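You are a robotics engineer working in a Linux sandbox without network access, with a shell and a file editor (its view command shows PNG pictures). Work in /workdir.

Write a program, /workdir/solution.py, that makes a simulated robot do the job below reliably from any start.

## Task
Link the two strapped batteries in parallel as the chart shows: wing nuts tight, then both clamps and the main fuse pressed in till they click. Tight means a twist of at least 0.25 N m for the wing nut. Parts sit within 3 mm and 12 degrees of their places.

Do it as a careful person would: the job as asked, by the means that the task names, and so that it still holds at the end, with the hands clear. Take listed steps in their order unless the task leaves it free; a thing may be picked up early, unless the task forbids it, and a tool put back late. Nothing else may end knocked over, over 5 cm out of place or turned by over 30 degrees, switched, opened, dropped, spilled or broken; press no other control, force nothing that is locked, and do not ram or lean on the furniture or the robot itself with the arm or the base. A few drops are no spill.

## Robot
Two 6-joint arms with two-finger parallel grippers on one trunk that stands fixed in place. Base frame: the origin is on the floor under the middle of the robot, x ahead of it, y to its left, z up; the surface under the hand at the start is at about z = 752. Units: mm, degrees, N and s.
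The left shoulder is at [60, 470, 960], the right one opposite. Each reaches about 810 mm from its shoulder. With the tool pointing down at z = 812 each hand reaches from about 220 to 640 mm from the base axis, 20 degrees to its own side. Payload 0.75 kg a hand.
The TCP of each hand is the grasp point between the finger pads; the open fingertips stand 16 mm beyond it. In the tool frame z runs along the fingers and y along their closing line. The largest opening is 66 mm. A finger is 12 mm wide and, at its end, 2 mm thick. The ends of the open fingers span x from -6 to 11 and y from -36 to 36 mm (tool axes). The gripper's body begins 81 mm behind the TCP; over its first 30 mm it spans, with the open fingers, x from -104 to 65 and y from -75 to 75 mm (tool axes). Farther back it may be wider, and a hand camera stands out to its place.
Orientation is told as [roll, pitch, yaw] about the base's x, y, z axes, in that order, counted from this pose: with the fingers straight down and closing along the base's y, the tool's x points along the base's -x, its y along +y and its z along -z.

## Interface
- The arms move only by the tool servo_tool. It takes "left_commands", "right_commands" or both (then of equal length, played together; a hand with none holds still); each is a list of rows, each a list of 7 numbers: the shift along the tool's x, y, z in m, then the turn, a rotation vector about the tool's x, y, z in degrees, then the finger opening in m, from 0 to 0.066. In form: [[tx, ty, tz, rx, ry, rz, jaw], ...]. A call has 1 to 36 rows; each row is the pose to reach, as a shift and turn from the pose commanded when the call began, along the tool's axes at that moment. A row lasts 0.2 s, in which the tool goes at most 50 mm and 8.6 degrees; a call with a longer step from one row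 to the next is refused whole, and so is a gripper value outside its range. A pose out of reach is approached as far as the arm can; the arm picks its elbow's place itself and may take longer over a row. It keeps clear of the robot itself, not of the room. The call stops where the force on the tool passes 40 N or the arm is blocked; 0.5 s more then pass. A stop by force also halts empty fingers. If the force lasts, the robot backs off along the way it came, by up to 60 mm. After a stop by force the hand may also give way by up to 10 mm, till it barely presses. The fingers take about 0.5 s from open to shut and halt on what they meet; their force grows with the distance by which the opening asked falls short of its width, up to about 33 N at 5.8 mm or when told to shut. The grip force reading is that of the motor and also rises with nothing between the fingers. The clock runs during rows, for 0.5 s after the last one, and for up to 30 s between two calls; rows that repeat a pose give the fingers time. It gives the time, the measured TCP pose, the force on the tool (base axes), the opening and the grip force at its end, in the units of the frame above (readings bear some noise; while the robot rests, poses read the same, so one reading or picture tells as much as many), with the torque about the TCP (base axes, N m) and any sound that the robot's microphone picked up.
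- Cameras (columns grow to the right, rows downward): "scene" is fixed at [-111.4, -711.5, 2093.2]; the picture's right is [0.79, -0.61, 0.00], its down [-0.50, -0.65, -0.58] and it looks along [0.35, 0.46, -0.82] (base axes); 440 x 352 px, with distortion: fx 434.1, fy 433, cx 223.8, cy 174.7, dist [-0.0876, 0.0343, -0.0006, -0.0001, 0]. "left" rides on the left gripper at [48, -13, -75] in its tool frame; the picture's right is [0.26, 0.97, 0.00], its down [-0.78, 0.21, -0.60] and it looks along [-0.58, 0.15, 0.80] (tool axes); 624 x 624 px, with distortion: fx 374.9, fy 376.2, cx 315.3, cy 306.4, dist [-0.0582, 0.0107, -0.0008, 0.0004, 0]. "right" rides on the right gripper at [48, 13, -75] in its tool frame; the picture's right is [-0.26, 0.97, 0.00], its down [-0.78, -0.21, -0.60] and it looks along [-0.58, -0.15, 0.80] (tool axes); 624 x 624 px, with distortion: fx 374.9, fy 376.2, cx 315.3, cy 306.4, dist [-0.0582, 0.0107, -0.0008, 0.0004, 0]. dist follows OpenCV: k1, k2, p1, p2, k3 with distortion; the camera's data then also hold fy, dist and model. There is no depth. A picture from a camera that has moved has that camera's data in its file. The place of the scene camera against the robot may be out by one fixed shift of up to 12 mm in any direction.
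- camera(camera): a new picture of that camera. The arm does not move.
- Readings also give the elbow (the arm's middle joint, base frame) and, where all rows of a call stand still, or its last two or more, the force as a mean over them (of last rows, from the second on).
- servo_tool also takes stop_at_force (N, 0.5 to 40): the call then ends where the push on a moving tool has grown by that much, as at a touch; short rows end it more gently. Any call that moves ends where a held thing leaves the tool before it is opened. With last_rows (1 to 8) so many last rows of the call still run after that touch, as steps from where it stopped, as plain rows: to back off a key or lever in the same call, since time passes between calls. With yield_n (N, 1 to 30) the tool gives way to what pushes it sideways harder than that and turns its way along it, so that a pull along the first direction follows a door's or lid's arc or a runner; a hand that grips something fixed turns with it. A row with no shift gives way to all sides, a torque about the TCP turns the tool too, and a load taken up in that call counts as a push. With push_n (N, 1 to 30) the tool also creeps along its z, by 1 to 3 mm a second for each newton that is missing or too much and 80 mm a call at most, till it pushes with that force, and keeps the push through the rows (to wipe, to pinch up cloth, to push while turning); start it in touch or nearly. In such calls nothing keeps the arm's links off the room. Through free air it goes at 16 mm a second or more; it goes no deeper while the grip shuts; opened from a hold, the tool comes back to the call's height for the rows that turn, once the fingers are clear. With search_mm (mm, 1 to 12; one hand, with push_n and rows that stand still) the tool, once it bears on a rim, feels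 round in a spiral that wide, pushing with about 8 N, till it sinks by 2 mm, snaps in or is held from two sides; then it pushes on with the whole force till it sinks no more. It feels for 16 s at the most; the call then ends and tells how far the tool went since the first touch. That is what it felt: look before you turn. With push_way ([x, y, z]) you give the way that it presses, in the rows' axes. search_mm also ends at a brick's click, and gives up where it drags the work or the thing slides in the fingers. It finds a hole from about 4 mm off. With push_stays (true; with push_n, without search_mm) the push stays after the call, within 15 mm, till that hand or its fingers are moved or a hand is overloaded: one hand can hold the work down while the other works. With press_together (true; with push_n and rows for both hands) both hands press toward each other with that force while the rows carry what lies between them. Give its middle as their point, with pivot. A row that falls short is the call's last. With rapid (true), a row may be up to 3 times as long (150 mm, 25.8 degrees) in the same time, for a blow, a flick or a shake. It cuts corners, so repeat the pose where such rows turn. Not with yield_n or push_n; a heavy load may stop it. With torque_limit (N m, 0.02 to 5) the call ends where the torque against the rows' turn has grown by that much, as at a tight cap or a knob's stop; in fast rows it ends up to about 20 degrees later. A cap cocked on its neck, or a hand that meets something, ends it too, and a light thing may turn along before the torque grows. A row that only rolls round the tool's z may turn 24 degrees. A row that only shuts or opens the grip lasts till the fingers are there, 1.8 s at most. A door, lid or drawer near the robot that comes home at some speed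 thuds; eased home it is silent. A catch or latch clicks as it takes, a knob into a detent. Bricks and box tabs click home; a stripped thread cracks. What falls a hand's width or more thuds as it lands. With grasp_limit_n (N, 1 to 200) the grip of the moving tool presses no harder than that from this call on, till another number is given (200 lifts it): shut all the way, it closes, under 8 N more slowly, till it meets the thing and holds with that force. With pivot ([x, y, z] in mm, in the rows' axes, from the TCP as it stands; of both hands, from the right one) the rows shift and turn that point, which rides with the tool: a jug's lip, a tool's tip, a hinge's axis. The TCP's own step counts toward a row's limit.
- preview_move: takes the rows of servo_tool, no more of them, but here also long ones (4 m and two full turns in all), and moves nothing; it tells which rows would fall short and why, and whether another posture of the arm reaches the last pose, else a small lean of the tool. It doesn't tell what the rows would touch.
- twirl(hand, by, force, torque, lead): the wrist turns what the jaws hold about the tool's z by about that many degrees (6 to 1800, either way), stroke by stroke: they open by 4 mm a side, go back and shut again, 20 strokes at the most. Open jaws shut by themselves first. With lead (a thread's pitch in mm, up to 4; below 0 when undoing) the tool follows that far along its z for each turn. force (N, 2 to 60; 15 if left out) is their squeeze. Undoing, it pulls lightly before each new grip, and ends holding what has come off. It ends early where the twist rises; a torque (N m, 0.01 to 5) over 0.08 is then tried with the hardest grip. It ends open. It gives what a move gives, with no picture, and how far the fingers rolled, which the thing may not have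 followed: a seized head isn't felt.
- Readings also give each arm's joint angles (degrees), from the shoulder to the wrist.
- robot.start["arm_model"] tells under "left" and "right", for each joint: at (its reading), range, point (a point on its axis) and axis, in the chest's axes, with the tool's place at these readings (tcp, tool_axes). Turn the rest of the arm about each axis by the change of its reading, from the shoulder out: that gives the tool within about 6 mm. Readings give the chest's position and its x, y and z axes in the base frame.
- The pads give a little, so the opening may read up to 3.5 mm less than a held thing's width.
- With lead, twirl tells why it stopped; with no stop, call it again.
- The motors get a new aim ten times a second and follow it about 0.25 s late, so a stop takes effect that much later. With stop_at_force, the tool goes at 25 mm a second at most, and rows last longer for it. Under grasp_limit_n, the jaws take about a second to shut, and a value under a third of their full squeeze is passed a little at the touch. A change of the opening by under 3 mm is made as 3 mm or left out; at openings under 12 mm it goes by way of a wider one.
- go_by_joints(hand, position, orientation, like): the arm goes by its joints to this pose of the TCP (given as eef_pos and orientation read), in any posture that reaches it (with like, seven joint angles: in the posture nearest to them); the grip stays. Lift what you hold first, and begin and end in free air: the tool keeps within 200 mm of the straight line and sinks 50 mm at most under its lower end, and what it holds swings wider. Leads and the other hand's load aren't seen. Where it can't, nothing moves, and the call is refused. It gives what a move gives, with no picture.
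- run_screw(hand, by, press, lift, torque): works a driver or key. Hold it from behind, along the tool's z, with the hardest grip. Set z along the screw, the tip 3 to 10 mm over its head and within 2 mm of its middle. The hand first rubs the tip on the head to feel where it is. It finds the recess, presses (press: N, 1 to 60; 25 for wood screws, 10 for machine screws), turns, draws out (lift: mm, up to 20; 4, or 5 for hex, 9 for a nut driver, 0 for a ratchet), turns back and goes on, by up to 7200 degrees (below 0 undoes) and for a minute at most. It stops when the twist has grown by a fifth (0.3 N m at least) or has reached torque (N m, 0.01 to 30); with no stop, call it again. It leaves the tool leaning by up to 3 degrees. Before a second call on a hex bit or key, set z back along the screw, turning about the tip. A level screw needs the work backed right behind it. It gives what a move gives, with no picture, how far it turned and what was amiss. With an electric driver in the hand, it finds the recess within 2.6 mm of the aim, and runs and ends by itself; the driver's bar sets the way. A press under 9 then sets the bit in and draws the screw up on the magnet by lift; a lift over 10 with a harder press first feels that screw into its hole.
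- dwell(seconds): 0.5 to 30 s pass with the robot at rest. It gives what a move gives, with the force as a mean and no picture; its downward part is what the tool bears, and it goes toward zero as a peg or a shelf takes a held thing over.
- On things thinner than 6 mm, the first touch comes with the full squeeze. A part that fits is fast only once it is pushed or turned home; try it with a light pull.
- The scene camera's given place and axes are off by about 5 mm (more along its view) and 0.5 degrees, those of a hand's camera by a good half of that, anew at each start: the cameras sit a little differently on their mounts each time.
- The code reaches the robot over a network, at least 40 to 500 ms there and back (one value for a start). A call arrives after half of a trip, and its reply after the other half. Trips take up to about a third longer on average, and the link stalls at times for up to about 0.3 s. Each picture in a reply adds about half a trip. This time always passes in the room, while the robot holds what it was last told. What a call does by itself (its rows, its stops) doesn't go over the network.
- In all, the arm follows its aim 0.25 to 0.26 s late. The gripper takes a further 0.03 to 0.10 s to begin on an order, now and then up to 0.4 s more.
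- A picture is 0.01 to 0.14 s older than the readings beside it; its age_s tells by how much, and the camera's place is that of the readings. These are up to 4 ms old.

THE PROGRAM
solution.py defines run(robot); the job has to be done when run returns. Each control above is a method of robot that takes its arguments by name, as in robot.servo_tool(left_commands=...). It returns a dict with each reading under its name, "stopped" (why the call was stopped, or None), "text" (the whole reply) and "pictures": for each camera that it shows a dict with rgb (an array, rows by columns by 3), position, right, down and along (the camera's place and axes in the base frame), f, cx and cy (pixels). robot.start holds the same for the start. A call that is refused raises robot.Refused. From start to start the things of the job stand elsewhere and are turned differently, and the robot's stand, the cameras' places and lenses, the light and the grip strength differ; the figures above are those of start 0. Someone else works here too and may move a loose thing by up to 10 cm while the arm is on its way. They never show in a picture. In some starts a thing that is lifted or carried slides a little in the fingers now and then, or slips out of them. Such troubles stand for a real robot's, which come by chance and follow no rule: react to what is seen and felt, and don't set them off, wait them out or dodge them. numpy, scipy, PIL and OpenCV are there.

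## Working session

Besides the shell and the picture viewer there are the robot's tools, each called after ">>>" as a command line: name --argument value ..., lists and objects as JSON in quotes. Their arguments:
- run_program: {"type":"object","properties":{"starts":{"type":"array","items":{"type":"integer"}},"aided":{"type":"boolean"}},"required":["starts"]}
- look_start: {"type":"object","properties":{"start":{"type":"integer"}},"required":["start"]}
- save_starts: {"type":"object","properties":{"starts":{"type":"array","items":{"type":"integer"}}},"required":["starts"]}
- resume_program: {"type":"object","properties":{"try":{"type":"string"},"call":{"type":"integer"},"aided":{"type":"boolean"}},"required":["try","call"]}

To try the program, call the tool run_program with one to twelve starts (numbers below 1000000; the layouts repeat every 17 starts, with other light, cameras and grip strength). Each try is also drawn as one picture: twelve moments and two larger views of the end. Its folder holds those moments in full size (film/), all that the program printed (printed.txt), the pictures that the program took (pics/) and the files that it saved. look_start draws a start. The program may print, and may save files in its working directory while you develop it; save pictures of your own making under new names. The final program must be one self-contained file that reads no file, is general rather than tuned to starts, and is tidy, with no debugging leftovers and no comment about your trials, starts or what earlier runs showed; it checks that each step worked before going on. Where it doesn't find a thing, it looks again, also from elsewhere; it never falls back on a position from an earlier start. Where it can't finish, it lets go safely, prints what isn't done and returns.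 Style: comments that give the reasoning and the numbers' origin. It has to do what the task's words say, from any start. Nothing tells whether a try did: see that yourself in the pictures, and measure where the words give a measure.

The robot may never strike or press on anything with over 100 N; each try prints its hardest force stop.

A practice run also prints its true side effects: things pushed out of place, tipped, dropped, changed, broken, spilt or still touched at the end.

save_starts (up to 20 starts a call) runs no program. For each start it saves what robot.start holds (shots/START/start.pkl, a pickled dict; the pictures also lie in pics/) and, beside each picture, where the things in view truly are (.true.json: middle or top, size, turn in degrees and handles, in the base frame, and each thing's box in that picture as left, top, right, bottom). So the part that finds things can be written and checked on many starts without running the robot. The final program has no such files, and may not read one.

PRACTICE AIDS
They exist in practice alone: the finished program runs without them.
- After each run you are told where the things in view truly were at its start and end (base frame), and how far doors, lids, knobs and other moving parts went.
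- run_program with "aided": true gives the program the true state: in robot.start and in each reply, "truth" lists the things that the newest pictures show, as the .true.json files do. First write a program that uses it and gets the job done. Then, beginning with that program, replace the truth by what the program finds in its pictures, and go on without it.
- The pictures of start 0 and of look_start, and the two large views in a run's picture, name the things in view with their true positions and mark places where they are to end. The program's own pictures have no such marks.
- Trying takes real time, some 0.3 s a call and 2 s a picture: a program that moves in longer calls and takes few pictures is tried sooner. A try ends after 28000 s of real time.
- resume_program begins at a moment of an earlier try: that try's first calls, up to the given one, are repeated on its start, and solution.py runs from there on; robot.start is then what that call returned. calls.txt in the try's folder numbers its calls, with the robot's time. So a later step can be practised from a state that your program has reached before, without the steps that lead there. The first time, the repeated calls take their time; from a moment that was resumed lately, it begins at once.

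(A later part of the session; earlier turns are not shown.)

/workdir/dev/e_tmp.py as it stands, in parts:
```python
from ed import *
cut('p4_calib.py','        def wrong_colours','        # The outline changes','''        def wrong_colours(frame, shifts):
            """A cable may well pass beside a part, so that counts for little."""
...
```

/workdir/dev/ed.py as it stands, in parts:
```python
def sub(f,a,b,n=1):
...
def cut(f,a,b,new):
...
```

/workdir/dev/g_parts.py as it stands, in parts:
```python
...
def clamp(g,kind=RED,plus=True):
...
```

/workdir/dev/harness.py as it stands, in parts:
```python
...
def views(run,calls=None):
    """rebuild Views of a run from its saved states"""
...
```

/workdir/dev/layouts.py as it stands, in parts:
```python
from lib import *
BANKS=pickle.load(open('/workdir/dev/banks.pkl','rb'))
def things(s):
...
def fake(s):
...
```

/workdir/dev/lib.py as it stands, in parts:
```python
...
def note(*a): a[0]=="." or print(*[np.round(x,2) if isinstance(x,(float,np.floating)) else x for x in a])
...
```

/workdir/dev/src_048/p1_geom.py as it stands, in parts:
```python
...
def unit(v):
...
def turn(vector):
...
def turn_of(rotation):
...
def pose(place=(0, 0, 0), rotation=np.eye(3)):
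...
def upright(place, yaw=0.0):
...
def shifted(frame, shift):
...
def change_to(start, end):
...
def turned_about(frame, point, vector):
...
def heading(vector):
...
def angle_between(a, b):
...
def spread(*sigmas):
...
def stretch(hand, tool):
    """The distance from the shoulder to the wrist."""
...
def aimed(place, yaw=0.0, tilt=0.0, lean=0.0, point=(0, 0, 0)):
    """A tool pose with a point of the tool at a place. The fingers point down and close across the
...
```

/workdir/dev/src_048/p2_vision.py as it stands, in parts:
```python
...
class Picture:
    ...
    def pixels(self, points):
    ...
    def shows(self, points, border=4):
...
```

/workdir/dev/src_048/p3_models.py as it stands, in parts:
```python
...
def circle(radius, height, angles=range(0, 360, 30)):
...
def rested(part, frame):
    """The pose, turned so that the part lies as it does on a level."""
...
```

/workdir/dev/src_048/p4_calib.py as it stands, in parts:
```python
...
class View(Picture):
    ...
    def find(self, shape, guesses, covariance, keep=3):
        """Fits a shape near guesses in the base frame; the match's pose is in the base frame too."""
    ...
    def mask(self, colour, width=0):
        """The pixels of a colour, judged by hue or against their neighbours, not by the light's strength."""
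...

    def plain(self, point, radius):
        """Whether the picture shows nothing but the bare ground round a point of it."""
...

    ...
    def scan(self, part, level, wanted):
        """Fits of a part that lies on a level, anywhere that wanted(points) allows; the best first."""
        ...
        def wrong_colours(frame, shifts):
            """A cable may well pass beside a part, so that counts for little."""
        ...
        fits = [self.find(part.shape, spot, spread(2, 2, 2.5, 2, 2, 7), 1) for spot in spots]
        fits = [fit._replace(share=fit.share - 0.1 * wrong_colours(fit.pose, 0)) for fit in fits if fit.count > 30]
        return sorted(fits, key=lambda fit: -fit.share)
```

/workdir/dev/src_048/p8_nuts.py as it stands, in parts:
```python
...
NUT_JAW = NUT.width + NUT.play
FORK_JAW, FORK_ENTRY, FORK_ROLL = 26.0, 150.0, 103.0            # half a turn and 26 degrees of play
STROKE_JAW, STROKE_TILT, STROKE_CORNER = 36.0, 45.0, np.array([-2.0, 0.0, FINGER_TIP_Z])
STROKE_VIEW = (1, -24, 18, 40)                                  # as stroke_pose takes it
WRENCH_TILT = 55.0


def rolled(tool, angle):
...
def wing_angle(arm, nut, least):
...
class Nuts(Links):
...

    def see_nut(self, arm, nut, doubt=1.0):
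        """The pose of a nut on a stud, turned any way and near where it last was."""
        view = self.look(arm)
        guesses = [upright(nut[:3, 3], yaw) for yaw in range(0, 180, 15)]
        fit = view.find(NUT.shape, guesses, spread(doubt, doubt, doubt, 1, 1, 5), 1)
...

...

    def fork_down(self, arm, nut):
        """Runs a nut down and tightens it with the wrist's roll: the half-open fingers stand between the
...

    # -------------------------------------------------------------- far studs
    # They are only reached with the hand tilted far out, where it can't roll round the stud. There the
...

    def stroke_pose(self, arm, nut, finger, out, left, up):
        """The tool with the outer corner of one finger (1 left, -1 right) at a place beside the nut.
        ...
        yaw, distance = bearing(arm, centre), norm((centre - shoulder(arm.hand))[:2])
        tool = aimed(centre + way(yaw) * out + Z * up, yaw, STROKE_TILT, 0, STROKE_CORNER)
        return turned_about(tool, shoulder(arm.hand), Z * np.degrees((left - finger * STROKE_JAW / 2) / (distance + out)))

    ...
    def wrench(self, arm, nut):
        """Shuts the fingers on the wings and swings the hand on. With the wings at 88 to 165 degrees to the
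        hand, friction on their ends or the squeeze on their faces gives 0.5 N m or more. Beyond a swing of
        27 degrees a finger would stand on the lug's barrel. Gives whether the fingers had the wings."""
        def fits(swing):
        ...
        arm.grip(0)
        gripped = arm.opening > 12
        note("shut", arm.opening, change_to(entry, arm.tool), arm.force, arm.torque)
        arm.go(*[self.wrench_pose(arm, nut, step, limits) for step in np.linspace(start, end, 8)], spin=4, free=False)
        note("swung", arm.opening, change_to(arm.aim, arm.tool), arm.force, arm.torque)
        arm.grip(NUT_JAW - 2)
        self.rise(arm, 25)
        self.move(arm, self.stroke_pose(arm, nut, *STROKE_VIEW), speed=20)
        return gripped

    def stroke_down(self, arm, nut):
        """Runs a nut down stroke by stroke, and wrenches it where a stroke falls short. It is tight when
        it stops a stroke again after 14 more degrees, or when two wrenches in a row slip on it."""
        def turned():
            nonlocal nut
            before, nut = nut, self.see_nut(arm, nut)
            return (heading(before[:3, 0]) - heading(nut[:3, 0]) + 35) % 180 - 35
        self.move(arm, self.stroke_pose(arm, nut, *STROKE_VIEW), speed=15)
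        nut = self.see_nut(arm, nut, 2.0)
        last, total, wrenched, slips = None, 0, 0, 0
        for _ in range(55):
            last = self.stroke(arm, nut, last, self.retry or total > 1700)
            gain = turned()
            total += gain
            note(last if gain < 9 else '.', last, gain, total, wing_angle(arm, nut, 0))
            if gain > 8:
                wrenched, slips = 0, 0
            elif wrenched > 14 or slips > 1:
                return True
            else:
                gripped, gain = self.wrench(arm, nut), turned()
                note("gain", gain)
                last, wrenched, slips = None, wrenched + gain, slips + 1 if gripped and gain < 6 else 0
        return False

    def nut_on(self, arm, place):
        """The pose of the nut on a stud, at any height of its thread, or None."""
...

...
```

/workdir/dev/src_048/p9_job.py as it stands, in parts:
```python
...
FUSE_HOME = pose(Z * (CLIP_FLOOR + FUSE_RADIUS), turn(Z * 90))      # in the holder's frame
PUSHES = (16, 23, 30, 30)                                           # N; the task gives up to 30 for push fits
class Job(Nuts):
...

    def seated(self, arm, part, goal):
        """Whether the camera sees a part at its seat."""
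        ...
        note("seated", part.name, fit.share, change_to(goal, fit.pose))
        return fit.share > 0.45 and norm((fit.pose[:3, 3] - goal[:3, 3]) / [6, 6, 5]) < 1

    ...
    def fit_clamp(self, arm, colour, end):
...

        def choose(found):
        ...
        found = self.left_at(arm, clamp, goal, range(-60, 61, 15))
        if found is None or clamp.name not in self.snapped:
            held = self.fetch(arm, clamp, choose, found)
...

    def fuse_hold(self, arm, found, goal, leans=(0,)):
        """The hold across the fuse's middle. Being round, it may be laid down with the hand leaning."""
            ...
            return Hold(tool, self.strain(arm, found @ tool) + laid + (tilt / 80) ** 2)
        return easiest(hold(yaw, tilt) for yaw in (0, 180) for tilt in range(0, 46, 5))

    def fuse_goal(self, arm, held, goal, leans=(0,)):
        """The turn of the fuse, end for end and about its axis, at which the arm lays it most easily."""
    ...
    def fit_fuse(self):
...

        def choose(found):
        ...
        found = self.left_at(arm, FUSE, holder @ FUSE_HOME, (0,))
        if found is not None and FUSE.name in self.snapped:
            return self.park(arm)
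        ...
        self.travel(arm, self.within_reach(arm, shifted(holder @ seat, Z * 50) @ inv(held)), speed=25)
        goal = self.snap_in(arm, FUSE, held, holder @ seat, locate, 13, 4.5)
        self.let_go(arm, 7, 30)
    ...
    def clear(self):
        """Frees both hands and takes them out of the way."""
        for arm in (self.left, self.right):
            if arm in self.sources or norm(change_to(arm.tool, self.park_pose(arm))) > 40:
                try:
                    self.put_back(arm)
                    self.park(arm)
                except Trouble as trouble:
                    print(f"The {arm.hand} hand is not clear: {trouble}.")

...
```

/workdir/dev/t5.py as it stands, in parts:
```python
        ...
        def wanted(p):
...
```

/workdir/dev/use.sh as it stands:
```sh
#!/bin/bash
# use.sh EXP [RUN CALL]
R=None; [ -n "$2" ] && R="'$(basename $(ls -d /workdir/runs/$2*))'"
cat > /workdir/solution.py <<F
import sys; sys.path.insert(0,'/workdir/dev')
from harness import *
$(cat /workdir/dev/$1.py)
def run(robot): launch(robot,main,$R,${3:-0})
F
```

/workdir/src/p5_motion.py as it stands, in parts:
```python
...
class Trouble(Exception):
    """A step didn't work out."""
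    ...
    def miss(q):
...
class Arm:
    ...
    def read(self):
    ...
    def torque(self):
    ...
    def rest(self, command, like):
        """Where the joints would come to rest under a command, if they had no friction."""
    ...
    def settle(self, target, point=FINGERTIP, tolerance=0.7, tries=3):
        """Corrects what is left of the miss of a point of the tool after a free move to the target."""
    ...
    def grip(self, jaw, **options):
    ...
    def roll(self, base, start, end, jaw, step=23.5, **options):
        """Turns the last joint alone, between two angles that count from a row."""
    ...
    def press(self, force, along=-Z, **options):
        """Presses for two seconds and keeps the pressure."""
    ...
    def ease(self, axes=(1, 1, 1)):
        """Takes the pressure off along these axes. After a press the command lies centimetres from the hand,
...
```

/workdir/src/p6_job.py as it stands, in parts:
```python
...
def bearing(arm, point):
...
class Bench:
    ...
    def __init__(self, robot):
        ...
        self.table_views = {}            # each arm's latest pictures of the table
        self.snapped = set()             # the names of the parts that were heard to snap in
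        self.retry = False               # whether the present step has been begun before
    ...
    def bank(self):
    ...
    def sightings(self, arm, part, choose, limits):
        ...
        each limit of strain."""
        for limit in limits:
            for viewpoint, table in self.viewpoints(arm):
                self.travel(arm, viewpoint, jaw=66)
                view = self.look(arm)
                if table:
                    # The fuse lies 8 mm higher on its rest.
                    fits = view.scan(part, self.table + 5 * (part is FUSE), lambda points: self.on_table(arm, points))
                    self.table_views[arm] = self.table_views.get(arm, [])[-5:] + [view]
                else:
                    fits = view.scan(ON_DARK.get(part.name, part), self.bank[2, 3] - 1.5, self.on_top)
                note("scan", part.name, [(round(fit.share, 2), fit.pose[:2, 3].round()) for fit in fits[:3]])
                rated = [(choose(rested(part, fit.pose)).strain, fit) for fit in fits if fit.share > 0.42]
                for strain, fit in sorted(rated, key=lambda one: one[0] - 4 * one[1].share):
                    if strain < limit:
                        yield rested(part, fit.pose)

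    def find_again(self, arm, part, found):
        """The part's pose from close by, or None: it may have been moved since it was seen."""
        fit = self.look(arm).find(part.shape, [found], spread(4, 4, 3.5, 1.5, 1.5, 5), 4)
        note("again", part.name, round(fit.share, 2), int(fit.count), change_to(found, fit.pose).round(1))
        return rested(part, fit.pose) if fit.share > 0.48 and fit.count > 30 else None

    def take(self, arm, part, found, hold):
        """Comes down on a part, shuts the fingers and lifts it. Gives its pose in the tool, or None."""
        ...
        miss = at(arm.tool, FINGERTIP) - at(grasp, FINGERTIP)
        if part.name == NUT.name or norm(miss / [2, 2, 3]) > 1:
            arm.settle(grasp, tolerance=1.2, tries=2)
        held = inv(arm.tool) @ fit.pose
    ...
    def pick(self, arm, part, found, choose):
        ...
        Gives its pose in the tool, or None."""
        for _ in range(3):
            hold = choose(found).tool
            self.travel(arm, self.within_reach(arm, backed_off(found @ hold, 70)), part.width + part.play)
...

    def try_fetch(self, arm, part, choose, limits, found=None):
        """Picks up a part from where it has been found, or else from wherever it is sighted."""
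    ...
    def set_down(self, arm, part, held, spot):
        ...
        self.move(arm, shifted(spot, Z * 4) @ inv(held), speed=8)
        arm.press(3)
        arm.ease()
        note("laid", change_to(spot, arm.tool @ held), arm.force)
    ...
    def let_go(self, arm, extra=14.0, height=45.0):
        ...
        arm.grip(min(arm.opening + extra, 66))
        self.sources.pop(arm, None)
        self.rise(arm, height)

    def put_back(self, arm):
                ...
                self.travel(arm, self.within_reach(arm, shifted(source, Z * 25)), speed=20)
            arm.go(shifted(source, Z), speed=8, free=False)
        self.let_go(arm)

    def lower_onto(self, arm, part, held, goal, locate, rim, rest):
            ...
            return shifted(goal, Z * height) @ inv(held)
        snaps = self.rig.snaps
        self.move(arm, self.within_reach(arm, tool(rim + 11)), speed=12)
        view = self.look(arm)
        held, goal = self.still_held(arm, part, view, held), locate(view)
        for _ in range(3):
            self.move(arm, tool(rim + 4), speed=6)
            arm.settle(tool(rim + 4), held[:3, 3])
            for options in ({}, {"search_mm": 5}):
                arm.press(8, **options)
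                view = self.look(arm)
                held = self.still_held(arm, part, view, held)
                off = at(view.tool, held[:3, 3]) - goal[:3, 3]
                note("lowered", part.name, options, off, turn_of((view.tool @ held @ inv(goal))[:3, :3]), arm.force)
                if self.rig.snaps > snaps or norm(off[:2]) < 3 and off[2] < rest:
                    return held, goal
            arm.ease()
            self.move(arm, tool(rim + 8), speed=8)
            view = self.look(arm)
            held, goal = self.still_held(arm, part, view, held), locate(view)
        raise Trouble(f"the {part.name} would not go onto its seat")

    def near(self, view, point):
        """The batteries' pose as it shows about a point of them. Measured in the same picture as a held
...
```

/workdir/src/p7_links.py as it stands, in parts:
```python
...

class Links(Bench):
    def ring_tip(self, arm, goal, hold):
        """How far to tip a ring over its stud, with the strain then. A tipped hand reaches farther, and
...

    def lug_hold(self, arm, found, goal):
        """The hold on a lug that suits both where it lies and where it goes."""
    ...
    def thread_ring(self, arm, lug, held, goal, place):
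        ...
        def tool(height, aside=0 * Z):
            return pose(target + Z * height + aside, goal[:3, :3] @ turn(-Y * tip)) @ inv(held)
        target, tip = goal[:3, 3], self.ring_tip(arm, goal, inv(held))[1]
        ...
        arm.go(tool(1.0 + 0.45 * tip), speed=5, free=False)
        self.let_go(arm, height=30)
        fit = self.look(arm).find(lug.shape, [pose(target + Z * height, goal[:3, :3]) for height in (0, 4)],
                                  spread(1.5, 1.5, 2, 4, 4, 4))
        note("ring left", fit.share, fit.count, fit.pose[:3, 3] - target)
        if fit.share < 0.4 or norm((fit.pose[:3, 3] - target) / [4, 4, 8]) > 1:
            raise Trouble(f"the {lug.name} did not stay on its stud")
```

```bash
cd /workdir; for s in 8 11 18 22 23; do echo "-- $s"; grep -hE "\] (stopped|tight|fork|press|seated|lowered (red|black|fuse))" runs/048_start$s/out.txt | cut -c1-170 | head -26; done 2>/dev/null | head -90; cat dev/harness.py
```

```text
-- 8
[451 t652] fork [ 0.18  0.41  0.62  0.21  0.11 -0.22]
[502 t740] stopped 12 [ 61.8  40.3  49.9  -2.6  82.3 -24.3] [ 0.08 -0.04 -0.02] 24.4
[504 t744] tight True [ 61.9  40.3  50.2  -2.7  81.6 -14.5] [ 0.03 -0.01 -0.02] [-0.8  0.9 -0.1] 26.0
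[728 t1080] fork [-0.17 -0.65  0.4   0.64  0.21 -0.07]
[779 t1169] stopped 12 [ 43.8   5.8 103.7  -3.   69.2  19.4] [ 0.04  0.08 -0.03] 25.6
[781 t1173] tight True [ 43.8   5.8 103.7  -2.9  69.3   8.3] [-0.07  0.   -0.05] [-0.9  0.7 -0.3] 25.6
[814 t1217] lowered red clamp {} [ 0.34 -0.6   4.71] [ 0.79  0.6  -0.55] [ 1.3 -1.9  8.7]
[815 t1220] press 16 [-0.1  -0.25 -0.96] [ 0.6 -1.5 15.9] [390.95  18.83 957.15] 31.1
[816 t1222] press 23 [-0.1  -0.25 -0.96] [ 1.1 -1.8 24.6] [390.77  17.76 955.07] 31.1
[822 t1229] seated red clamp 0.82 [-0.57 -1.21  0.83  0.49  0.44 -0.52]
[848 t1267] lowered black clamp {} [ 1.16 -0.53  1.79] [-1.37  0.41 -0.3 ] [ 3.5 -0.8  8.2]
[849 t1270] press 16 [-0.16  0.08 -0.98] [ 0.8 -0.1 17.1] [540.81 218.47 956.88] 31.1
[850 t1272] press 23 [-0.16  0.08 -0.98] [-0.4 -0.1 23.9] [540.6  218.7  955.39] 31.3
[856 t1279] seated black clamp 0.71 [-0.24 -0.26 -0.62 -0.46  1.26 -0.06]
[910 t1362] lowered fuse {} [ 0.92 -0.18  7.68] [ 0.91 -0.69 -0.12] [-10.9  -4.8   9.9]
[913 t1374] lowered fuse {'search_mm': 5} [0.57 0.59 3.32] [ 1.98 -3.15 -0.34] [-2.6 -0.3 -2. ]
[914 t1377] press 16 [-0.41 -0.13 -0.9 ] [ 9.   2.3 12.2] [ 667.13 -194.71  792.84] 20.8
[915 t1380] press 23 [-0.41 -0.13 -0.9 ] [16.6  6.7 15.8] [ 666.59 -195.37  792.28] 20.8
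[916 t1383] press 30 [-0.41 -0.13 -0.9 ] [27.2 11.  20. ] [ 666.22 -195.62  791.6 ] 20.8
[917 t1385] press 30 [-0.41 -0.13 -0.9 ] [31.2 13.2 21.9] [ 666.08 -195.91  791.34] 21.0
[928 t1396] lowered fuse {} [0.93 0.62 7.01] [ 0.83 -0.86  0.3 ] [-15.6  -5.3  11. ]
[931 t1412] lowered fuse {'search_mm': 5} [0.43 1.13 0.87] [ 0.84 -2.71  0.51] [-3.2 -0.2  1.7]
[937 t1419] seated fuse 0.76 [ 0.14  1.44  0.36  0.63 -0.    0.54]
-- 11
[557 t886] fork [ 0.48  0.34  0.33 -0.35 -0.02  0.01]
[600 t966] stopped 10 [ 47.1  11.6  96.8  -1.5  72.3 -39.9] [-0.06 -0.04  0.01] 25.9
[602 t970] tight True [ 47.1  11.6  96.8  -1.8  72.1 -22.3] [-0.11  0.03 -0.01] [0.9 0.1 1.8] 26.3
[907 t1466] fork [-0.16 -0.33 -0.39  0.39  0.02 -0.04]
[958 t1562] stopped 12 [58.  36.5 55.1  1.3 87.5 19.8] [ 0.04  0.05 -0.07] 25.6
[960 t1566] tight True [58.  36.5 55.1  1.5 87.3  2.4] [-0.04  0.   -0.04] [-1.2  0.1 -0.4] 25.6
[993 t1615] lowered red clamp {} [ 1.1   0.69 19.13] [-3.26  0.19 -0.56] [-1.7 -1.8  7.3]
[996 t1625] lowered red clamp {'search_mm': 5} [-0.01 -0.7   4.74] [ 1.11 -0.18  0.71] [ 0.  -0.4  3.4]
[997 t1628] press 16 [-0.26 -0.33 -0.91] [ 1.2  0.5 16.8] [ 395.17 -177.5   952.36] 31.0
[998 t1631] press 23 [-0.26 -0.33 -0.91] [ 3.5  0.9 25.5] [ 394.68 -177.98  950.27] 31.3
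[1004 t1638] seated red clamp 0.8 [-0.82 -1.28  1.02  0.55  0.11  0.66]
[1030 t1679] lowered black clamp {} [-4.05  3.25 18.5 ] [-4.65 -0.03  0.4 ] [ 2.2  1.1 10.9]
[1033 t1687] lowered black clamp {'search_mm': 5} [0.32 0.1  4.86] [-6.63 -1.05  1.23] [ 0.7 -0.9  1.2]
[1034 t1690] press 16 [-0.1   0.19 -0.98] [ 7.3 -6.1 13. ] [544.8   25.45 949.25] 30.6
[1035 t1693] press 23 [-0.1   0.19 -0.98] [ 11.1 -10.6  17.7] [544.66  25.47 948.17] 30.6
[1042 t1703] seated black clamp 0.69 [-0.52  1.52 -0.52  0.03  0.31  0.85]
[1098 t1794] lowered fuse {} [3.78 1.51 8.33] [ 0.55 -0.56  0.32] [-10.9  -2.1  10.3]
[1101 t1804] lowered fuse {'search_mm': 5} [0.55 0.62 6.21] [-1.5  -0.14 -0.11] [1.  0.2 3.5]
[1112 t1818] lowered fuse {} [4.75 0.2  9.79] [-0.89 -1.55 -0.4 ] [-5.5 -1.  10.9]
[1115 t1824] lowered fuse {'search_mm': 5} [0.44 0.87 7.19] [-2.17 -1.03 -0.17] [-2.8 -0.5  0.9]
[1126 t1838] lowered fuse {} [ 7.2   0.5  13.01] [-0.63 -1.96 -0.62] [-7.7 -2.2 11.4]
[1129 t1849] lowered fuse {'search_mm': 5} [0.54 0.7  7.28] [-1.54 -1.39 -0.09] [ 3.  -0.2  3.1]
[1196 t1947] lowered fuse {} [0.32 0.53 6.24] [-0.99  0.2  -0.24] [-11.6  -1.8   9.7]
[1199 t1965] lowered fuse {'search_mm': 5} [0.75 1.07 2.17] [-1.06 -2.74 -0.02] [-5.7 -2.9 10.7]
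[1200 t1969] press 16 [-0.47 -0.07 -0.88] [ 8.5 -1.5 14.7] [ 674.1  -387.71  786.46] 20.9
[1206 t1977] seated fuse 0.7 [-0.03  0.21  0.4  -1.12 -0.    0.05]
-- 18
[411 t732] fork [ 0.54 -0.28 -0.17  0.06  0.53 -0.12]
[462 t840] stopped 12 [55.2 26.3 73.5 -1.7 80.5 -9.5] [-0.06  0.02 -0.03] 25.9
[464 t844] tight True [55.2 26.3 73.4 -1.8 80.5  5.9] [ 0.   -0.01 -0.03] [-0.5  0.4  0.3] 26.5
[673 t1244] fork [-0.21  0.32  0.22  0.01  0.1  -0.15]
[712 t1325] stopped 9 [ 50.   18.4  85.5   5.3  75.9 -21.3] [ 0.01  0.04 -0.04] 24.2
[714 t1329] tight True [ 49.9  18.4  85.5   5.2  75.6 -32.3] [-0.03 -0.04 -0.01] [-1.6  1.6 -1. ] 23.9
[747 t1386] lowered red clamp {} [-0.21  1.98 18.75] [-6.29 -0.91  0.4 ] [1.1 0.5 8.8]
[750 t1394] lowered red clamp {'search_mm': 5} [ 0.34 -1.25  4.51] [ 0.15 -0.07  1.09] [-1.2 -1.9 -0.6]
[751 t1398] press 16 [-0.16 -0.25 -0.95] [ 2.3  1.  16. ] [396.67 -77.38 952.47] 31.1
[752 t1401] press 23 [-0.16 -0.25 -0.95] [ 0.7  0.9 24.1] [396.27 -78.2  950.36] 31.4
[758 t1410] seated red clamp 0.83 [-0.46 -1.18  0.9   0.62  0.63  1.44]
[783 t1456] lowered black clamp {} [-0.23 -0.2   3.26] [-1.15 -1.37 -0.94] [ 7.4 -3.   4.9]
[784 t1460] press 16 [-0.1   0.19 -0.98] [ 6.  -2.2 14.9] [543.64 124.85 952.59] 30.7
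[785 t1462] press 23 [-0.1   0.19 -0.98] [ 8.6 -4.5 22.1] [544.12 125.17 950.51] 30.7
[794 t1476] seated black clamp 0.69 [ -0.53  -0.17   6.01  -3.64 -19.04   6.48]
[854 t1591] lowered fuse {} [1.68 0.42 9.46] [ 0.97 -0.47 -1.48] [-7.5 -1.4 10.7]
[857 t1599] lowered fuse {'search_mm': 5} [0.45 0.66 6.79] [ 0.84 -0.09  0.35] [-3.7 -0.2  2.9]
[868 t1616] lowered fuse {} [0.56 0.13 7.21] [ 0.46 -0.04  0.3 ] [-7.9 -0.9 10.2]
[871 t1631] lowered fuse {'search_mm': 5} [0.33 0.71 2.1 ] [ 1.51 -1.16  0.3 ] [-2.7 -0.6 -1.1]
[872 t1635] press 16 [-0.45 -0.13 -0.88] [ 7.8  3.5 13.1] [ 672.92 -289.34  786.  ] 20.7
[873 t1638] press 23 [-0.45 -0.13 -0.88] [16.6  4.  18. ] [ 672.63 -289.31  785.25] 20.7
[879 t1646] seated fuse 0.76 [ 0.39  0.26  0.34 -0.57  0.   -0.18]
-- 22
[386 t527] fork [ 0.01 -0.18 -0.31 -0.02  0.16 -0.44]
[437 t614] stopped 12 [62.9 29.3 69.1  0.5 81.4 -5.1] [-0.03  0.04 -0.05] 25.9
[439 t619] tight False [62.7 29.4 68.9  0.3 81.2 32.9] [-0.1  -0.05  0.38] [ 2.7  1.6 -0.4] 27.5
[459 t643] fork [ 0.32  0.27  1.49 -0.04 -0.07 -0.14]
[466 t653] stopped 1 [ 62.8  28.9  69.8   1.1  82.2 -42.2] [-0.02  0.02 -0.01] 26.4
[468 t658] tight False [62.6 28.9 69.9  1.1 82.2 -2.9] [-0.02  0.02  0.01] [-0.1  0.6  0.4] 27.1
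[488 t682] fork [ 0.76  0.25  0.11 -0.33 -0.36 -0.04]
[495 t691] stopped 1 [ 63.2  28.8  69.6   0.3  82.5 -43.2] [0.04 0.04 0.05] 25.9
[497 t696] tight False [63.  28.9 69.7  0.5 82.6 -3.7] [ 0.02 -0.05  0.06] [-0.9 -1.5 -1.1] 25.9
[517 t720] fork [ 0.79 -0.15  0.02 -0.35 -0.58  0.25]
[520 t723] stopped 0 [62.7 28.6 69.4 -0.5 83.3 40.6] [-0.12  0.13  0.01] 26.4
[522 t729] tight False [63.7 28.5 69.6  0.5 83.6 79.5] [-0.14  0.01  0.13] [-4.6 -1.8  3.3] 25.1
-- 23
[369 t575] fork [ 0.48  0.11  0.87 -0.35 -0.18  0.4 ]
[420 t669] stopped 12 [ 62.6  29.6  67.8   0.3  83.5 -22.7] [-0.07 -0.02 -0.03] 24.5
import builtins,time,traceback,copyreg,io
from lib import *
import lib
class Proxy:
    def __init__(s,robot,n):
        s.strict=False;s._r=robot;s.n=n;s.start=robot.start;s.Refused=robot.Refused;s.log=[];s.job=None;s.truth=robot.start.get('truth');s.rec('start',None,robot.start)
    def rec(s,name,args,rep):
        r={k:v for k,v in rep.items() if k!='pictures'}
        r['pictures']={c:{k:v for k,v in p.items() if k!='rgb'} for c,p in rep.get('pictures',{}).items()}
        for c,p in rep.get('pictures',{}).items(): cv2.imwrite(f'im_{s.n:03d}_{c}.png',p['rgb'][...,::-1])
        s.log.append((s.n,name,args,r));s.truth=rep.get('truth') or s.truth
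        with open('log2.pkl','ab') as f: pickle.dump(s.log[-1],f)
    def save(s):
        if s.job is None: return
        class Pk(pickle.Pickler):
            def persistent_id(p,o):
                if o is s: return 'robot'
                if isinstance(o,Picture) or (isinstance(o,np.ndarray) and o.size>50000): return 'none'
        with open('states.pkl','ab') as f:
            b=io.BytesIO();Pk(b).dump(s.job);pickle.dump((s.n,b.getvalue()),f)
    def __getattr__(s,name):
        def f(**a):
            s.save()
            try: rep=getattr(s._r,name)(**a)
            except s.Refused as e: print('REFUSED',name,e);raise
            s.n+=1;s.rec(name,a,rep)
            extra=[l for l in rep['text'].split('\n') if not l.startswith(('left_','right_','time','chest','left joints','right joints','taken','stops so far'))]
            if extra: print('  <',name,' | '.join(extra))
            if s.strict and name=='servo_tool' and (rep.get('stopped') and not ('stop_at_force' in a or 'torque_limit' in a or 'search_mm' in a) or 'out of reach' in rep['text']): raise RuntimeError('strict')
            return rep
        return f
    def things(s,name): return [t for t in s.truth if t['name']==name]
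def records(path):
    with open(path,'rb') as f:
        while True:
            try: yield pickle.load(f)
            except EOFError: return
def loadstate(run,call,robot=None):
    class Up(pickle.Unpickler):
        def persistent_load(p,i): return robot if i=='robot' else None
    return Up(io.BytesIO([b for n,b in records(run+'/states.pkl') if n==call][-1])).load()
def launch(robot,main,run=None,call=0):
    out=open('out.txt','w');P=builtins.print;t0=time.time()
    r=Proxy(robot,call)
    def pr(*a,**k): P(f'[{r.n} t{r.job.rig.reply["time"] if r.job else 0:.0f}]',*a,file=out,flush=True)
    builtins.print=pr
    try:
        r.job=loadstate('/workdir/runs/'+run,call,r) if run else Job(r)
        r.job.__class__=Job
        main(r.job,r)
    except Exception: P(traceback.format_exc(),file=out,flush=True);P('EXCEPTION')
    finally: r.save();pr('real',round(time.time()-t0));builtins.print=P
def views(run,calls=None):
    """rebuild Views of a run from its saved states"""
    run=sorted(glob.glob(f'/workdir/runs/{run}*'))[0];St=dict(records(run+'/states.pkl'))
    class Up(pickle.Unpickler):
        def persistent_load(p,i): return None
    for n,name,a,r in records(run+'/log2.pkl'):
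        if name=='camera' and a['camera']!='scene' and (calls is None or n in calls):
            job=Up(io.BytesIO(St[n-1])).load();h=a['camera'];arm=getattr(job.rig,h)
            v=View({**r['pictures'][h],'rgb':cv2.imread(f'{run}/im_{n:03d}_{h}.png')[...,::-1]},job.rig.calibration,h,arm.joints,arm.opening)
            v.n=n;v.job=job;v.truth=r.get('truth');v.opening=arm.opening;yield v
```

```bash
cd /workdir; cat > /tmp/e.py <<'E'
import sys; sys.path.insert(0,'/workdir/dev')
from ed import *
f='p6_job.py'
cut(f,'''        for limit in limits:
            for viewpoint, table''','''    def find_again(''','''        for limit in limits:
            doubtful = []
            for viewpoint, table in self.viewpoints(arm):
                self.travel(arm, viewpoint, jaw=66)
                view = self.look(arm)
                if table:
                    # The fuse lies 8 mm higher on its rest.
                    fits = view.scan(part, self.table + 5 * (part is FUSE), lambda points: self.on_table(arm, points))
                    self.table_views[arm] = self.table_views.get(arm, [])[-5:] + [view]
                else:
                    fits = view.scan(ON_DARK.get(part.name, part), self.bank[2, 3] - 1.5, self.on_top)
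                note("scan", part.name, [(round(fit.share, 2), fit.pose[:2, 3].round()) for fit in fits[:3]])
                rated = [(choose(rested(part, fit.pose)).strain, fit) for fit in fits
                         if fit.share > 0.4 and not view.reddened(part, fit.pose)]
                for strain, fit in sorted(rated, key=lambda one: one[0] - 4 * one[1].share):
                    if strain < limit and fit.share > 0.52:
                        yield rested(part, fit.pose)
                    elif strain < limit:
                        doubtful.append(fit)
            for fit in sorted(doubtful, key=lambda fit: -fit.share)[:3]:
                yield rested(part, fit.pose)

''')
sub(f,'''        if part.name == NUT.name or norm(miss / [2, 2, 3]) > 1:
            arm.settle''','''        if arm.force[2] > 10 and miss[2] < 6:
            grasp = shifted(grasp, Z * miss[2])
            arm.ease()
        elif part.name == NUT.name or norm(miss / [2, 2, 3]) > 1:
            arm.settle''')
cut(f,'''        for _ in range(3):
            hold = choose(found).tool''','''    def try_fetch(''','''        def approach(hold):
            self.travel(arm, self.within_reach(arm, backed_off(found @ hold.tool, 70)), part.width + part.play)
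        for _ in range(3):
            approach(choose(found))
            found = self.find_again(arm, part, found)
            hold = None if found is None else choose(found)
            if hold is None or hold.strain > AWKWARD:
                return None
            if norm(change_to(arm.tool, found @ hold.tool)[3:]) > 15:
                approach(hold)
            held = self.take(arm, part, found, hold.tool)
            if held is not None:
                return held
        return None

''')
sub(f,'''        self.sources.pop(arm, None)
        self.rise(arm, height)''','''        self.sources.pop(arm, None)
        self.rise(arm, height, 0.4)''')
sub(f,'''            arm.settle(tool(rim + 4), held[:3, 3])
            for options''','''            arm.settle(tool(rim + 4), held[:3, 3])
            if norm(change_to(arm.tool, tool(rim + 4))[:2]) > 7:
                break
            for options''')
sub(f,'''            arm.go(shifted(source, Z), speed=8, free=False)
        self.let_go(arm)''','''            arm.go(shifted(source, Z), speed=8, free=False)
            arm.ease()
        self.let_go(arm)''')
sub(f,'''        arm.press(3)
        arm.ease()''','''        arm.press(3)
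        arm.ease()''')

f='p4_calib.py'
sub(f,'''    def plain(self, point, radius):''','''    def share_of(self, colour, points):
        """The share of the points in view that show a colour."""
        points = at(inv(self.camera), points)
        u, v = np.rint(self.pixels(points[self.shows(points)])).astype(int).T
        return self.mask(colour)[v, u].sum() / max(len(u), 1)

    def reddened(self, part, frame):
        """Whether what is taken for a dark part is really its red twin."""
        return part.colour == DARK and self.share_of(RED, at(frame, part.inside)) > 0.6

    def plain(self, point, radius):''')
sub(f,'''        fits = [fit._replace(share=fit.share - 0.1 * wrong_colours(fit.pose, 0)) for fit in fits if fit.count > 30]''',
'''        fits = [fit._replace(share=fit.share - 0.1 * wrong_colours(fit.pose, 0)) for fit in fits
                if fit.count > 30 and wanted(fit.pose[None, :3, 3])[0]]''')

f='p7_links.py'
cut(f,'''    def ring_tip(self''','''    def lug_hold(''','''    def tipped(self, ring, tip):
        """A ring tipped about the line between the link's two studs, which doesn't lift the other ring."""
        return turned_about(ring, ring[:3, 3], -self.bank[:3, 1] * tip)

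    def ring_tip(self, arm, goal, hold):
        """How far to tip a ring over its stud, with the strain then. A tipped hand reaches farther, and
        the hole still passes the stud up to 20 degrees."""
        def strain(tip):
            return self.strain(arm, self.tipped(shifted(goal, Z * 14), tip) @ hold) + (tip / 15) ** 2
        return min((strain(tip), tip) for tip in (0, 5, 10, 15))

''')
sub(f,'''            return pose(target + Z * height + aside, goal[:3, :3] @ turn(-Y * tip)) @ inv(held)''','''            return self.tipped(pose(target + Z * height + aside, goal[:3, :3]), tip) @ inv(held)''')
cut(f,'''        self.let_go(arm, height=30)
        fit =''',None,'''        self.let_go(arm, height=30)
        view = self.look(arm)
        fit = view.find(lug.shape, [pose(target + Z * height, goal[:3, :3]) for height in (0, 4)], spread(1.5, 1.5, 2, 4, 4, 4))
        note("ring left", fit.share, fit.count, fit.pose[:3, 3] - target, view.share_of(YELLOW, target + circle(8, 0, range(0, 360, 10))))
        if fit.share < 0.4 or norm((fit.pose[:3, 3] - target) / [4, 4, 8]) > 1 or washer_bare(view, target):
            raise Trouble(f"the {lug.name} did not stay on its stud")
''')
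sub(f,'''class Links(Bench):''','''def washer_bare(view, point):
    """Whether the brass washer round a point shows. A ring on the stud covers it."""
    return view.share_of(YELLOW, point + circle(8, 0, range(0, 360, 10))) > 0.6


class Links(Bench):''')

f='p8_nuts.py'
sub(f,"STROKE_JAW, STROKE_TILT, STROKE_CORNER = 36.0, 45.0,","STROKE_JAW, STROKE_CORNER = 36.0,")
sub(f,'''WRENCH_TILT = 55.0
''','''WRENCH_TILT = 55.0
TWIST = 0.45        # N m as read: the 0.25 that are asked, 0.12 for the wrist's friction, and a margin
''')
cut(f,'''    def fork_down(self''','''    # -------------------------------------------------------------- far studs''','''    def enter_fork(self, arm, nut):
        """Lowers the open fingers on both sides of a nut, till their tips are 5 mm over the lug's barrel.
        Gives the row there, and the roll from it at which they stand between the wings."""
        def fork(height):
            tip = np.r_[nut[:2, 3], washer + height]
            options = (aimed(tip, bearing(arm, tip), tilt, 0, Z * FINGER_TIP_Z) for tilt in range(0, 31, 2))
            return next(tool for tool in options if stretch(arm.hand, tool) < EASY_STRETCH - 5)
        washer, place = self.bank[2, 3], stud(arm, -1)
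        self.move(arm, fork(48), jaw=NUT_JAW, speed=20)
        view = self.look(arm)
        nut, washer = self.see_nut(arm, view, nut, 2.0), at(self.near(view, place), place)[2]
        self.move(arm, fork(48), fork(18), speed=8)
        arm.settle(fork(18), Z * FINGER_TIP_Z)
        note("fork", change_to(fork(18), arm.tool))
        base, start = arm.last, wing_angle(arm, nut, FORK_ENTRY - FORK_ROLL) - FORK_ENTRY
        arm.roll(base, 0, start, NUT_JAW)
        return base, start

    def fork_down(self, arm, nut):
        """Runs a nut down and tightens it with the wrist's roll: the half-open fingers stand between the
        wings like a fork, and open to roll back."""
        for _ in range(3):
            base, start = self.enter_fork(arm, nut)
            tight = False
            for stroke in range(16):
                arm.grip(FORK_JAW)
                if arm.roll(base, start, FORK_ROLL, FORK_JAW, torque_limit=0.35):
                    note("stopped", stroke, arm.joints, arm.torque, arm.opening)
                    tight = self.tighten(arm)
                    break
                arm.grip(NUT_JAW)
                start = -FORK_ROLL
                arm.roll(base, FORK_ROLL, start, NUT_JAW)
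            arm.grip(NUT_JAW)
            self.rise(arm, 30)
            if tight:
                return True
        return False

    def tighten(self, arm):
        """Rolls the fork on in small steps, from where it is free of the wings, till it bears the twist.
        A jolt can end a fast roll too, but the readings at rest don't show jolts."""
        base = arm.last
        arm.roll(base, 0, -30, FORK_JAW)
        twists = []
        for angle in range(-24, 61, 6):
            if arm.roll(base, angle - 6, angle, FORK_JAW):
                return False
            twists.append(arm.torque[2])
            if twists[-1] - max(twists[0], 0) > TWIST:
                break
        note("tighten", angle, np.array(twists), arm.joints, arm.force, arm.opening)
        arm.roll(base, angle, angle - 25, FORK_JAW)
        return twists[-1] - max(twists[0], 0) > TWIST

''')
sub(f,'''    def see_nut(self, arm, nut, doubt=1.0):
        """The pose of a nut on a stud, turned any way and near where it last was."""
        view = self.look(arm)
''','''    def see_nut(self, arm, view, nut, doubt=1.0):
        """The pose of a nut on a stud, turned any way and near where it last was."""
''')
sub(f,'''        tool = aimed(centre + way(yaw) * out + Z * up, yaw, STROKE_TILT, 0, STROKE_CORNER)
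''','''        # The least tilt from 45 degrees on with which the end of a poke is well in reach.
        end = np.r_[centre[:2], self.bank[2, 3] + 20] + way(yaw) * 14
        tilt = next((tilt for tilt in range(45, 55) if stretch(arm.hand, aimed(end, yaw, tilt, 0, STROKE_CORNER)) < 586), 55)
        tool = aimed(centre + way(yaw) * out + Z * up, yaw, tilt, 0, STROKE_CORNER)
''')
sub(f,"Gives whether the fingers had the wings.","Gives the twist that the nut bore.")
sub(f,'''        gripped = arm.opening > 12
''','')
sub(f,'''        arm.grip(NUT_JAW - 2)
''','''        twist = arm.torque[2] + np.cross(arm.tool[:3, 3] - nut[:3, 3], arm.force)[2] / 1000
        arm.grip(NUT_JAW - 2)
''')
sub(f,'''        return gripped
''','''        return twist
''')
cut(f,'''        """Runs a nut down stroke by stroke''','''    def nut_on(''','''        """Runs a nut down stroke by stroke, and wrenches it where a stroke falls short. It is tight when
        it has borne the twist, or when it has been wrenched 25 degrees against a good part of that."""
        def turned():
            nonlocal nut
            before, nut = nut, self.see_nut(arm, self.look(arm), nut)
            return (heading(before[:3, 0]) - heading(nut[:3, 0]) + 35) % 180 - 35
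        self.move(arm, self.stroke_pose(arm, nut, *STROKE_VIEW), speed=15)
        nut = self.see_nut(arm, self.look(arm), nut, 2.0)
        last, total, wrenched = None, 0, 0
        for _ in range(60):
            last = self.stroke(arm, nut, last, self.retry or total > 1700)
            gain = turned()
            note(last if gain < 9 else '.', last, gain, total, wing_angle(arm, nut, 0))
            if gain > 8:
                total, wrenched = total + gain, 0
                continue
            twist, gain = self.wrench(arm, nut), turned()
            note("gain", gain, twist)
            last, total, wrenched = None, total + gain, wrenched + gain if twist > TWIST / 2 else 0
            if twist > TWIST and gain > -5 or wrenched > 25:
                return True
        return False

''')

f='p9_job.py'
cut(f,'''        snaps = self.rig.snaps
        for _ in range(2):''','''    def seated(''','''        snaps = self.rig.snaps
        for _ in range(2):
            held, goal = self.lower_onto(arm, part, held, goal, locate, rim, rest)
            # A hand that is led straight down pushes outward as well, as its joints give.
            along = unit(-Z - 0.15 * way(bearing(arm, goal[:3, 3])))
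            for force in PUSHES:
                if self.rig.snaps == snaps:
                    arm.ease((1, 1, 0))
                    arm.press(force, along)
                    note("press", force, arm.force, arm.tool[:3, 3], arm.opening)
            arm.ease()
            note("eased", arm.force, arm.tool[:3, 3])
            if self.rig.snaps > snaps:
                self.snapped[part.name] = self.rig.pops
                return goal
        raise Trouble(f"the {part.name} did not click")

    def clicked(self, part):
        """Whether a part was heard to snap in, and nothing to come off since."""
        return self.snapped.get(part.name) == self.rig.pops

''')
sub(f,'''        return fit.share > 0.45 and norm((fit.pose[:3, 3] - goal[:3, 3]) / [6, 6, 5]) < 1''','''        return self.clicked(part) and fit.share > 0.45 and norm((fit.pose[:3, 3] - goal[:3, 3]) / [6, 6, 5]) < 1''')
sub(f,"if found is None or clamp.name not in self.snapped:","if found is None or not self.clicked(clamp) or found[2, 3] > goal[2, 3] + 6:")
sub(f,"if found is not None and FUSE.name in self.snapped:","if found is not None and self.clicked(FUSE) and found[2, 3] < (holder @ FUSE_HOME)[2, 3] + 4.5:")
sub(f,"for tilt in range(0, 46, 5))","for tilt in range(0, 31, 5))")
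sub(f,"locate, 13, 4.5)","locate, 13, 9)")
sub(f,'''        for arm in (self.left, self.right):
            if arm in self.sources or norm(change_to(arm.tool, self.park_pose(arm))) > 40:
                try:
                    self.put_back(arm)
                    self.park(arm)
                except Trouble as trouble:
                    print(f"The {arm.hand} hand is not clear: {trouble}.")''','''        for arm in (self.left, self.right):
            for free in (self.put_back, self.park, self.unwind):
                try:
                    if arm in self.sources or norm(change_to(arm.tool, self.park_pose(arm))) > 40:
                        free(arm)
                except Trouble as trouble:
                    print(f"The {arm.hand} hand is not clear yet: {trouble}.")''')
sub('p6_job.py','''        self.snapped = set()             # the names of the parts that were heard to snap in''','''        self.snapped = {}                # for each part that has snapped in, the count of pops till then''')
E
python /tmp/e.py; cat > dev/t23.py <<'E'
from harness import *
from layouts import things,fake
for s in range(17):
    j=fake(s);T=things(s);arm=j.right
    h=[t for t in T if 'holder' in t['name']][0];f=[t for t in T if t['name']=='main fuse'][0]
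    holder=upright(np.r_[h['centre'][:2],762],h['yaw'])
    spot = j.bank @ upright((-92, -48 * np.sign(j.bank[1, 3]), FUSE_RADIUS - 2), 90)
    H=j.fuse_hold(arm,spot,holder@FUSE_HOME,range(-40,41,5));g=j.fuse_goal(arm,inv(H.tool),holder@FUSE_HOME,range(-40,41,5))
    L=j.fuse_hold(j.left,upright(f['centre'],f['yaw']),spot)
    nut=upright(at(j.bank,stud(arm,1)+Z*5));nl=upright(at(j.bank,stud(j.left,1)+Z*5))
    P=[j.stroke_pose(a,n,1,14,0,13) for a,n in((arm,nut),(j.left,nl))]
    print(s,np.round(h['centre'][:2]),round(h['yaw']),'R %.2f tilt %d stretch %d'%(H.strain,angle_between(H.tool[:3,2],-Z),stretch('right',g@H.tool)),turn_of(g[:3,:3]@(holder@FUSE_HOME)[:3,:3].T).round(),'L %.2f'%L.strain,'stroke',[(round(angle_between(p[:3,2],-Z)),round(stretch(a.hand,p)),round(min(j.gap(j.stroke_pose(a,n,*q)) for q in((1,-20,11.5,17),(1,-13,11.5,13),(1,14,0,13),(-1,12,-24,15),(-1,-13,25,15))))) for p,a,n in zip(P,(arm,j.left),(nut,nl))])
E
python dev/t23.py
```

```text
Traceback (most recent call last):
  File "/workdir/dev/t23.py", line 5, in <module>
    h=[t for t in T if 'holder' in t['name']][0];f=[t for t in T if t['name']=='main fuse'][0]
      ~~~~~~~~~~~~~~~~~~~~~~~~~~~~~~~~~~~~~~~^^^
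IndexError: list index out of range
```

```bash
cd /workdir; python - <<'E'
import sys; sys.path.insert(0,'dev')
from layouts import *
print({t['name'] for s in range(17) for t in things(s)})
E
grep -h "scan fuse holder" runs/04[5-8]*/out.txt | grep -v "\[\]" | cut -c1-120 | head
```

```text
{'red push-on clamp', 'red link', 'red ring lug', 'main fuse', 'black feed', 'black push-on clamp', 'wing nut', 'black link', 'fuse rest', 'black ring lug'}
[898 t1348] scan fuse holder [(0.69, array([ 675., -202.])), (0.43, array([ 666., -205.])), (0.17, array([ 653., -187.])
[856 t1245] scan fuse holder [(0.72, array([ 682., -400.])), (0.47, array([ 672., -400.])), (0.27, array([ 698., -400.])
[1046 t1710] scan fuse holder [(0.73, array([ 677., -395.])), (0.32, array([ 663., -395.])), (0.29, array([ 702., -396.]
[1142 t1874] scan fuse holder [(0.71, array([ 677., -395.])), (0.47, array([ 668., -395.])), (0.29, array([ 702., -395.]
[804 t1495] scan fuse holder [(0.75, array([ 680., -293.])), (0.52, array([ 672., -294.])), (0.26, array([ 705., -293.])
[860 t1285] scan fuse holder [(0.77, array([ 676., -191.])), (0.26, array([ 701., -191.])), (0.21, array([ 659., -186.])
```

```bash
cd /workdir; sed -i "s/h=\[t for t in T if 'holder' in t\['name'\]\]\[0\];/h=dict(centre=at(j.bank,(205,-317,0)),yaw=heading(j.bank[:3,0]));/" dev/t23.py; python dev/t23.py
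```

```text
0 [ 626. -242.] 0 R 0.06 tilt 9 stretch 564 [  0. -10.  -0.] L 0.00 stroke [(45, 541, 27), (45, 454, 27)]
1 [ 672. -298.] -1 R 0.13 tilt 9 stretch 558 [ -0. -20.  -0.] L 0.07 stroke [(45, 546, 26), (45, 527, 27)]
2 [ 669. -385.] 2 R 0.07 tilt 4 stretch 559 [  0. -15.   0.] L 0.07 stroke [(45, 489, 26), (45, 561, 29)]
3 [ 677. -397.] 0 R 0.08 tilt 4 stretch 565 [ -0. -15.   0.] L 0.09 stroke [(45, 498, 26), (45, 585, 29)]
4 [ 709. -261.] -1 R 0.36 tilt 24 stretch 565 [ -0. -30.   0.] L 0.06 stroke [(49, 584, 21), (45, 540, 26)]
5 [ 618. -260.] -2 R 0.04 tilt 9 stretch 550 [ -0. -10.   0.] L 0.00 stroke [(45, 532, 27), (45, 470, 27)]
6 [ 628. -246.] 0 R 0.06 tilt 9 stretch 565 [ -0. -10.  -0.] L 0.00 stroke [(45, 542, 27), (45, 461, 27)]
7 [ 632. -240.] 1 R 0.08 tilt 9 stretch 555 [  0. -15.   0.] L 0.00 stroke [(45, 543, 27), (45, 453, 27)]
8 [ 668. -197.] 0 R 0.31 tilt 29 stretch 571 [  0. -20.  -0.] L 0.00 stroke [(51, 584, 17), (45, 471, 26)]
9 [ 614. -252.] -1 R 0.04 tilt 14 stretch 560 [-0. -5.  0.] L 0.00 stroke [(45, 531, 27), (45, 457, 27)]
10 [ 648. -216.] -2 R 0.17 tilt 24 stretch 560 [ -1. -15.  -0.] L 0.00 stroke [(45, 583, 28), (45, 477, 26)]
11 [ 666. -405.] -1 R 0.07 tilt 4 stretch 553 [ -0. -15.   0.] L 0.10 stroke [(45, 489, 26), (46, 583, 28)]
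12 [ 668. -300.] -1 R 0.11 tilt 14 stretch 566 [ -0. -15.  -0.] L 2.03 stroke [(45, 544, 26), (45, 528, 27)]
13 [ 672. -301.] -1 R 0.12 tilt 4 stretch 562 [ -0. -20.   0.] L 0.07 stroke [(45, 545, 26), (45, 529, 27)]Traceback (most recent call last):
  File "/workdir/dev/t23.py", line 5, in <module>
    h=dict(centre=at(j.bank,(205,-317,0)),yaw=heading(j.bank[:3,0]));f=[t for t in T if t['name']=='main fuse'][0]
                                                                       ~~~~~~~~~~~~~~~~~~~~~~~~~~~~~~~~~~~~~~~~^^^
IndexError: list index out of range
```

```bash
cd /workdir
cat > dev/t24.py <<'E'
from harness import *
import re
for run in ('048_start15','048_start8','048_start11'):
    L=[(int(m.group(1)),m.group(2)) for m in re.finditer(r'\[(\d+) t\d+\] (ring left|second)',open(f'runs/{run}/out.txt').read())][:12]
    for v in views(run+'',{n for n,_ in L}):
        if run.endswith('start1') : pass
        j=v.job;arm=getattr(j.rig,v.hand);v.screens.append((BATTERY_BODY, inv(v.camera) @ j.bank, 0.0))
        e=min((1,-1),key=lambda e:norm(at(j.bank,stud(arm,e))-v.tool[:3,3]))
        print(run[4:],v.n,dict(L)[v.n],v.hand,e,round(v.share_of(YELLOW,at(j.bank,stud(arm,e))+circle(8,0,range(0,360,10))),2),end=' | ')
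    print()
E
python dev/t24.py; cat dev/all.py; cat dev/s.sh; dev/use.sh all
```

```text
start15 76 ring left right -1 0.0 | start15 80 second left -1 1.0 | start15 105 ring left left -1 0.0 | start15 109 second right -1 0.0 | start15 147 ring left left 1 0.0 | start15 151 second right 1 0.81 | start15 179 ring left right 1 0.67 | start15 183 second left 1 0.81 | start15 186 second left 1 0.78 | start15 189 second left 1 0.81 | start15 195 second left 1 0.78 | start15 198 second left 1 0.78 | 
start8 77 ring left right -1 0.0 | start8 81 second left -1 1.0 | start8 105 ring left left -1 0.0 | start8 109 second right -1 0.0 | start8 145 ring left left 1 0.07 | start8 149 second right 1 0.81 | start8 174 ring left right 1 0.0 | start8 178 second left 1 0.08 | 
start11 88 ring left right -1 0.22 | start11 92 second left -1 0.86 | start11 115 ring left left -1 0.0 | start11 119 second right -1 0.08 | start11 162 ring left left 1 0.0 | start11 166 second right 1 0.81 | start11 189 ring left right 1 0.0 | start11 193 second left 1 0.0 | start11 196 second left 1 0.0 | start11 199 second left 1 0.0 | 
def main(job,r): job.do()
#!/bin/bash
# short summary of runs
for R in /workdir/runs/${1}*; do echo "## $(basename $R) $(tail -1 $R/out.txt)"; grep -i 'trouble\|Not done\|All done\|Error\|REFUSED\|not taken\|thud\|left the tool\|blocked\|out of reach\|passed its limit\|not clear\|crack' $R/out.txt | cut -c1-${2:-150} | head -${3:-12}; done
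```

```bash
cd /workdir; sed -i 's/range(0, 360, 10))) > 0.6$/range(0, 360, 10))) > 0.45/' src/p7_links.py; grep -n "> 0.45" src/p7_links.py
```

```text
18:    return view.share_of(YELLOW, point + circle(8, 0, range(0, 360, 10))) > 0.45
```

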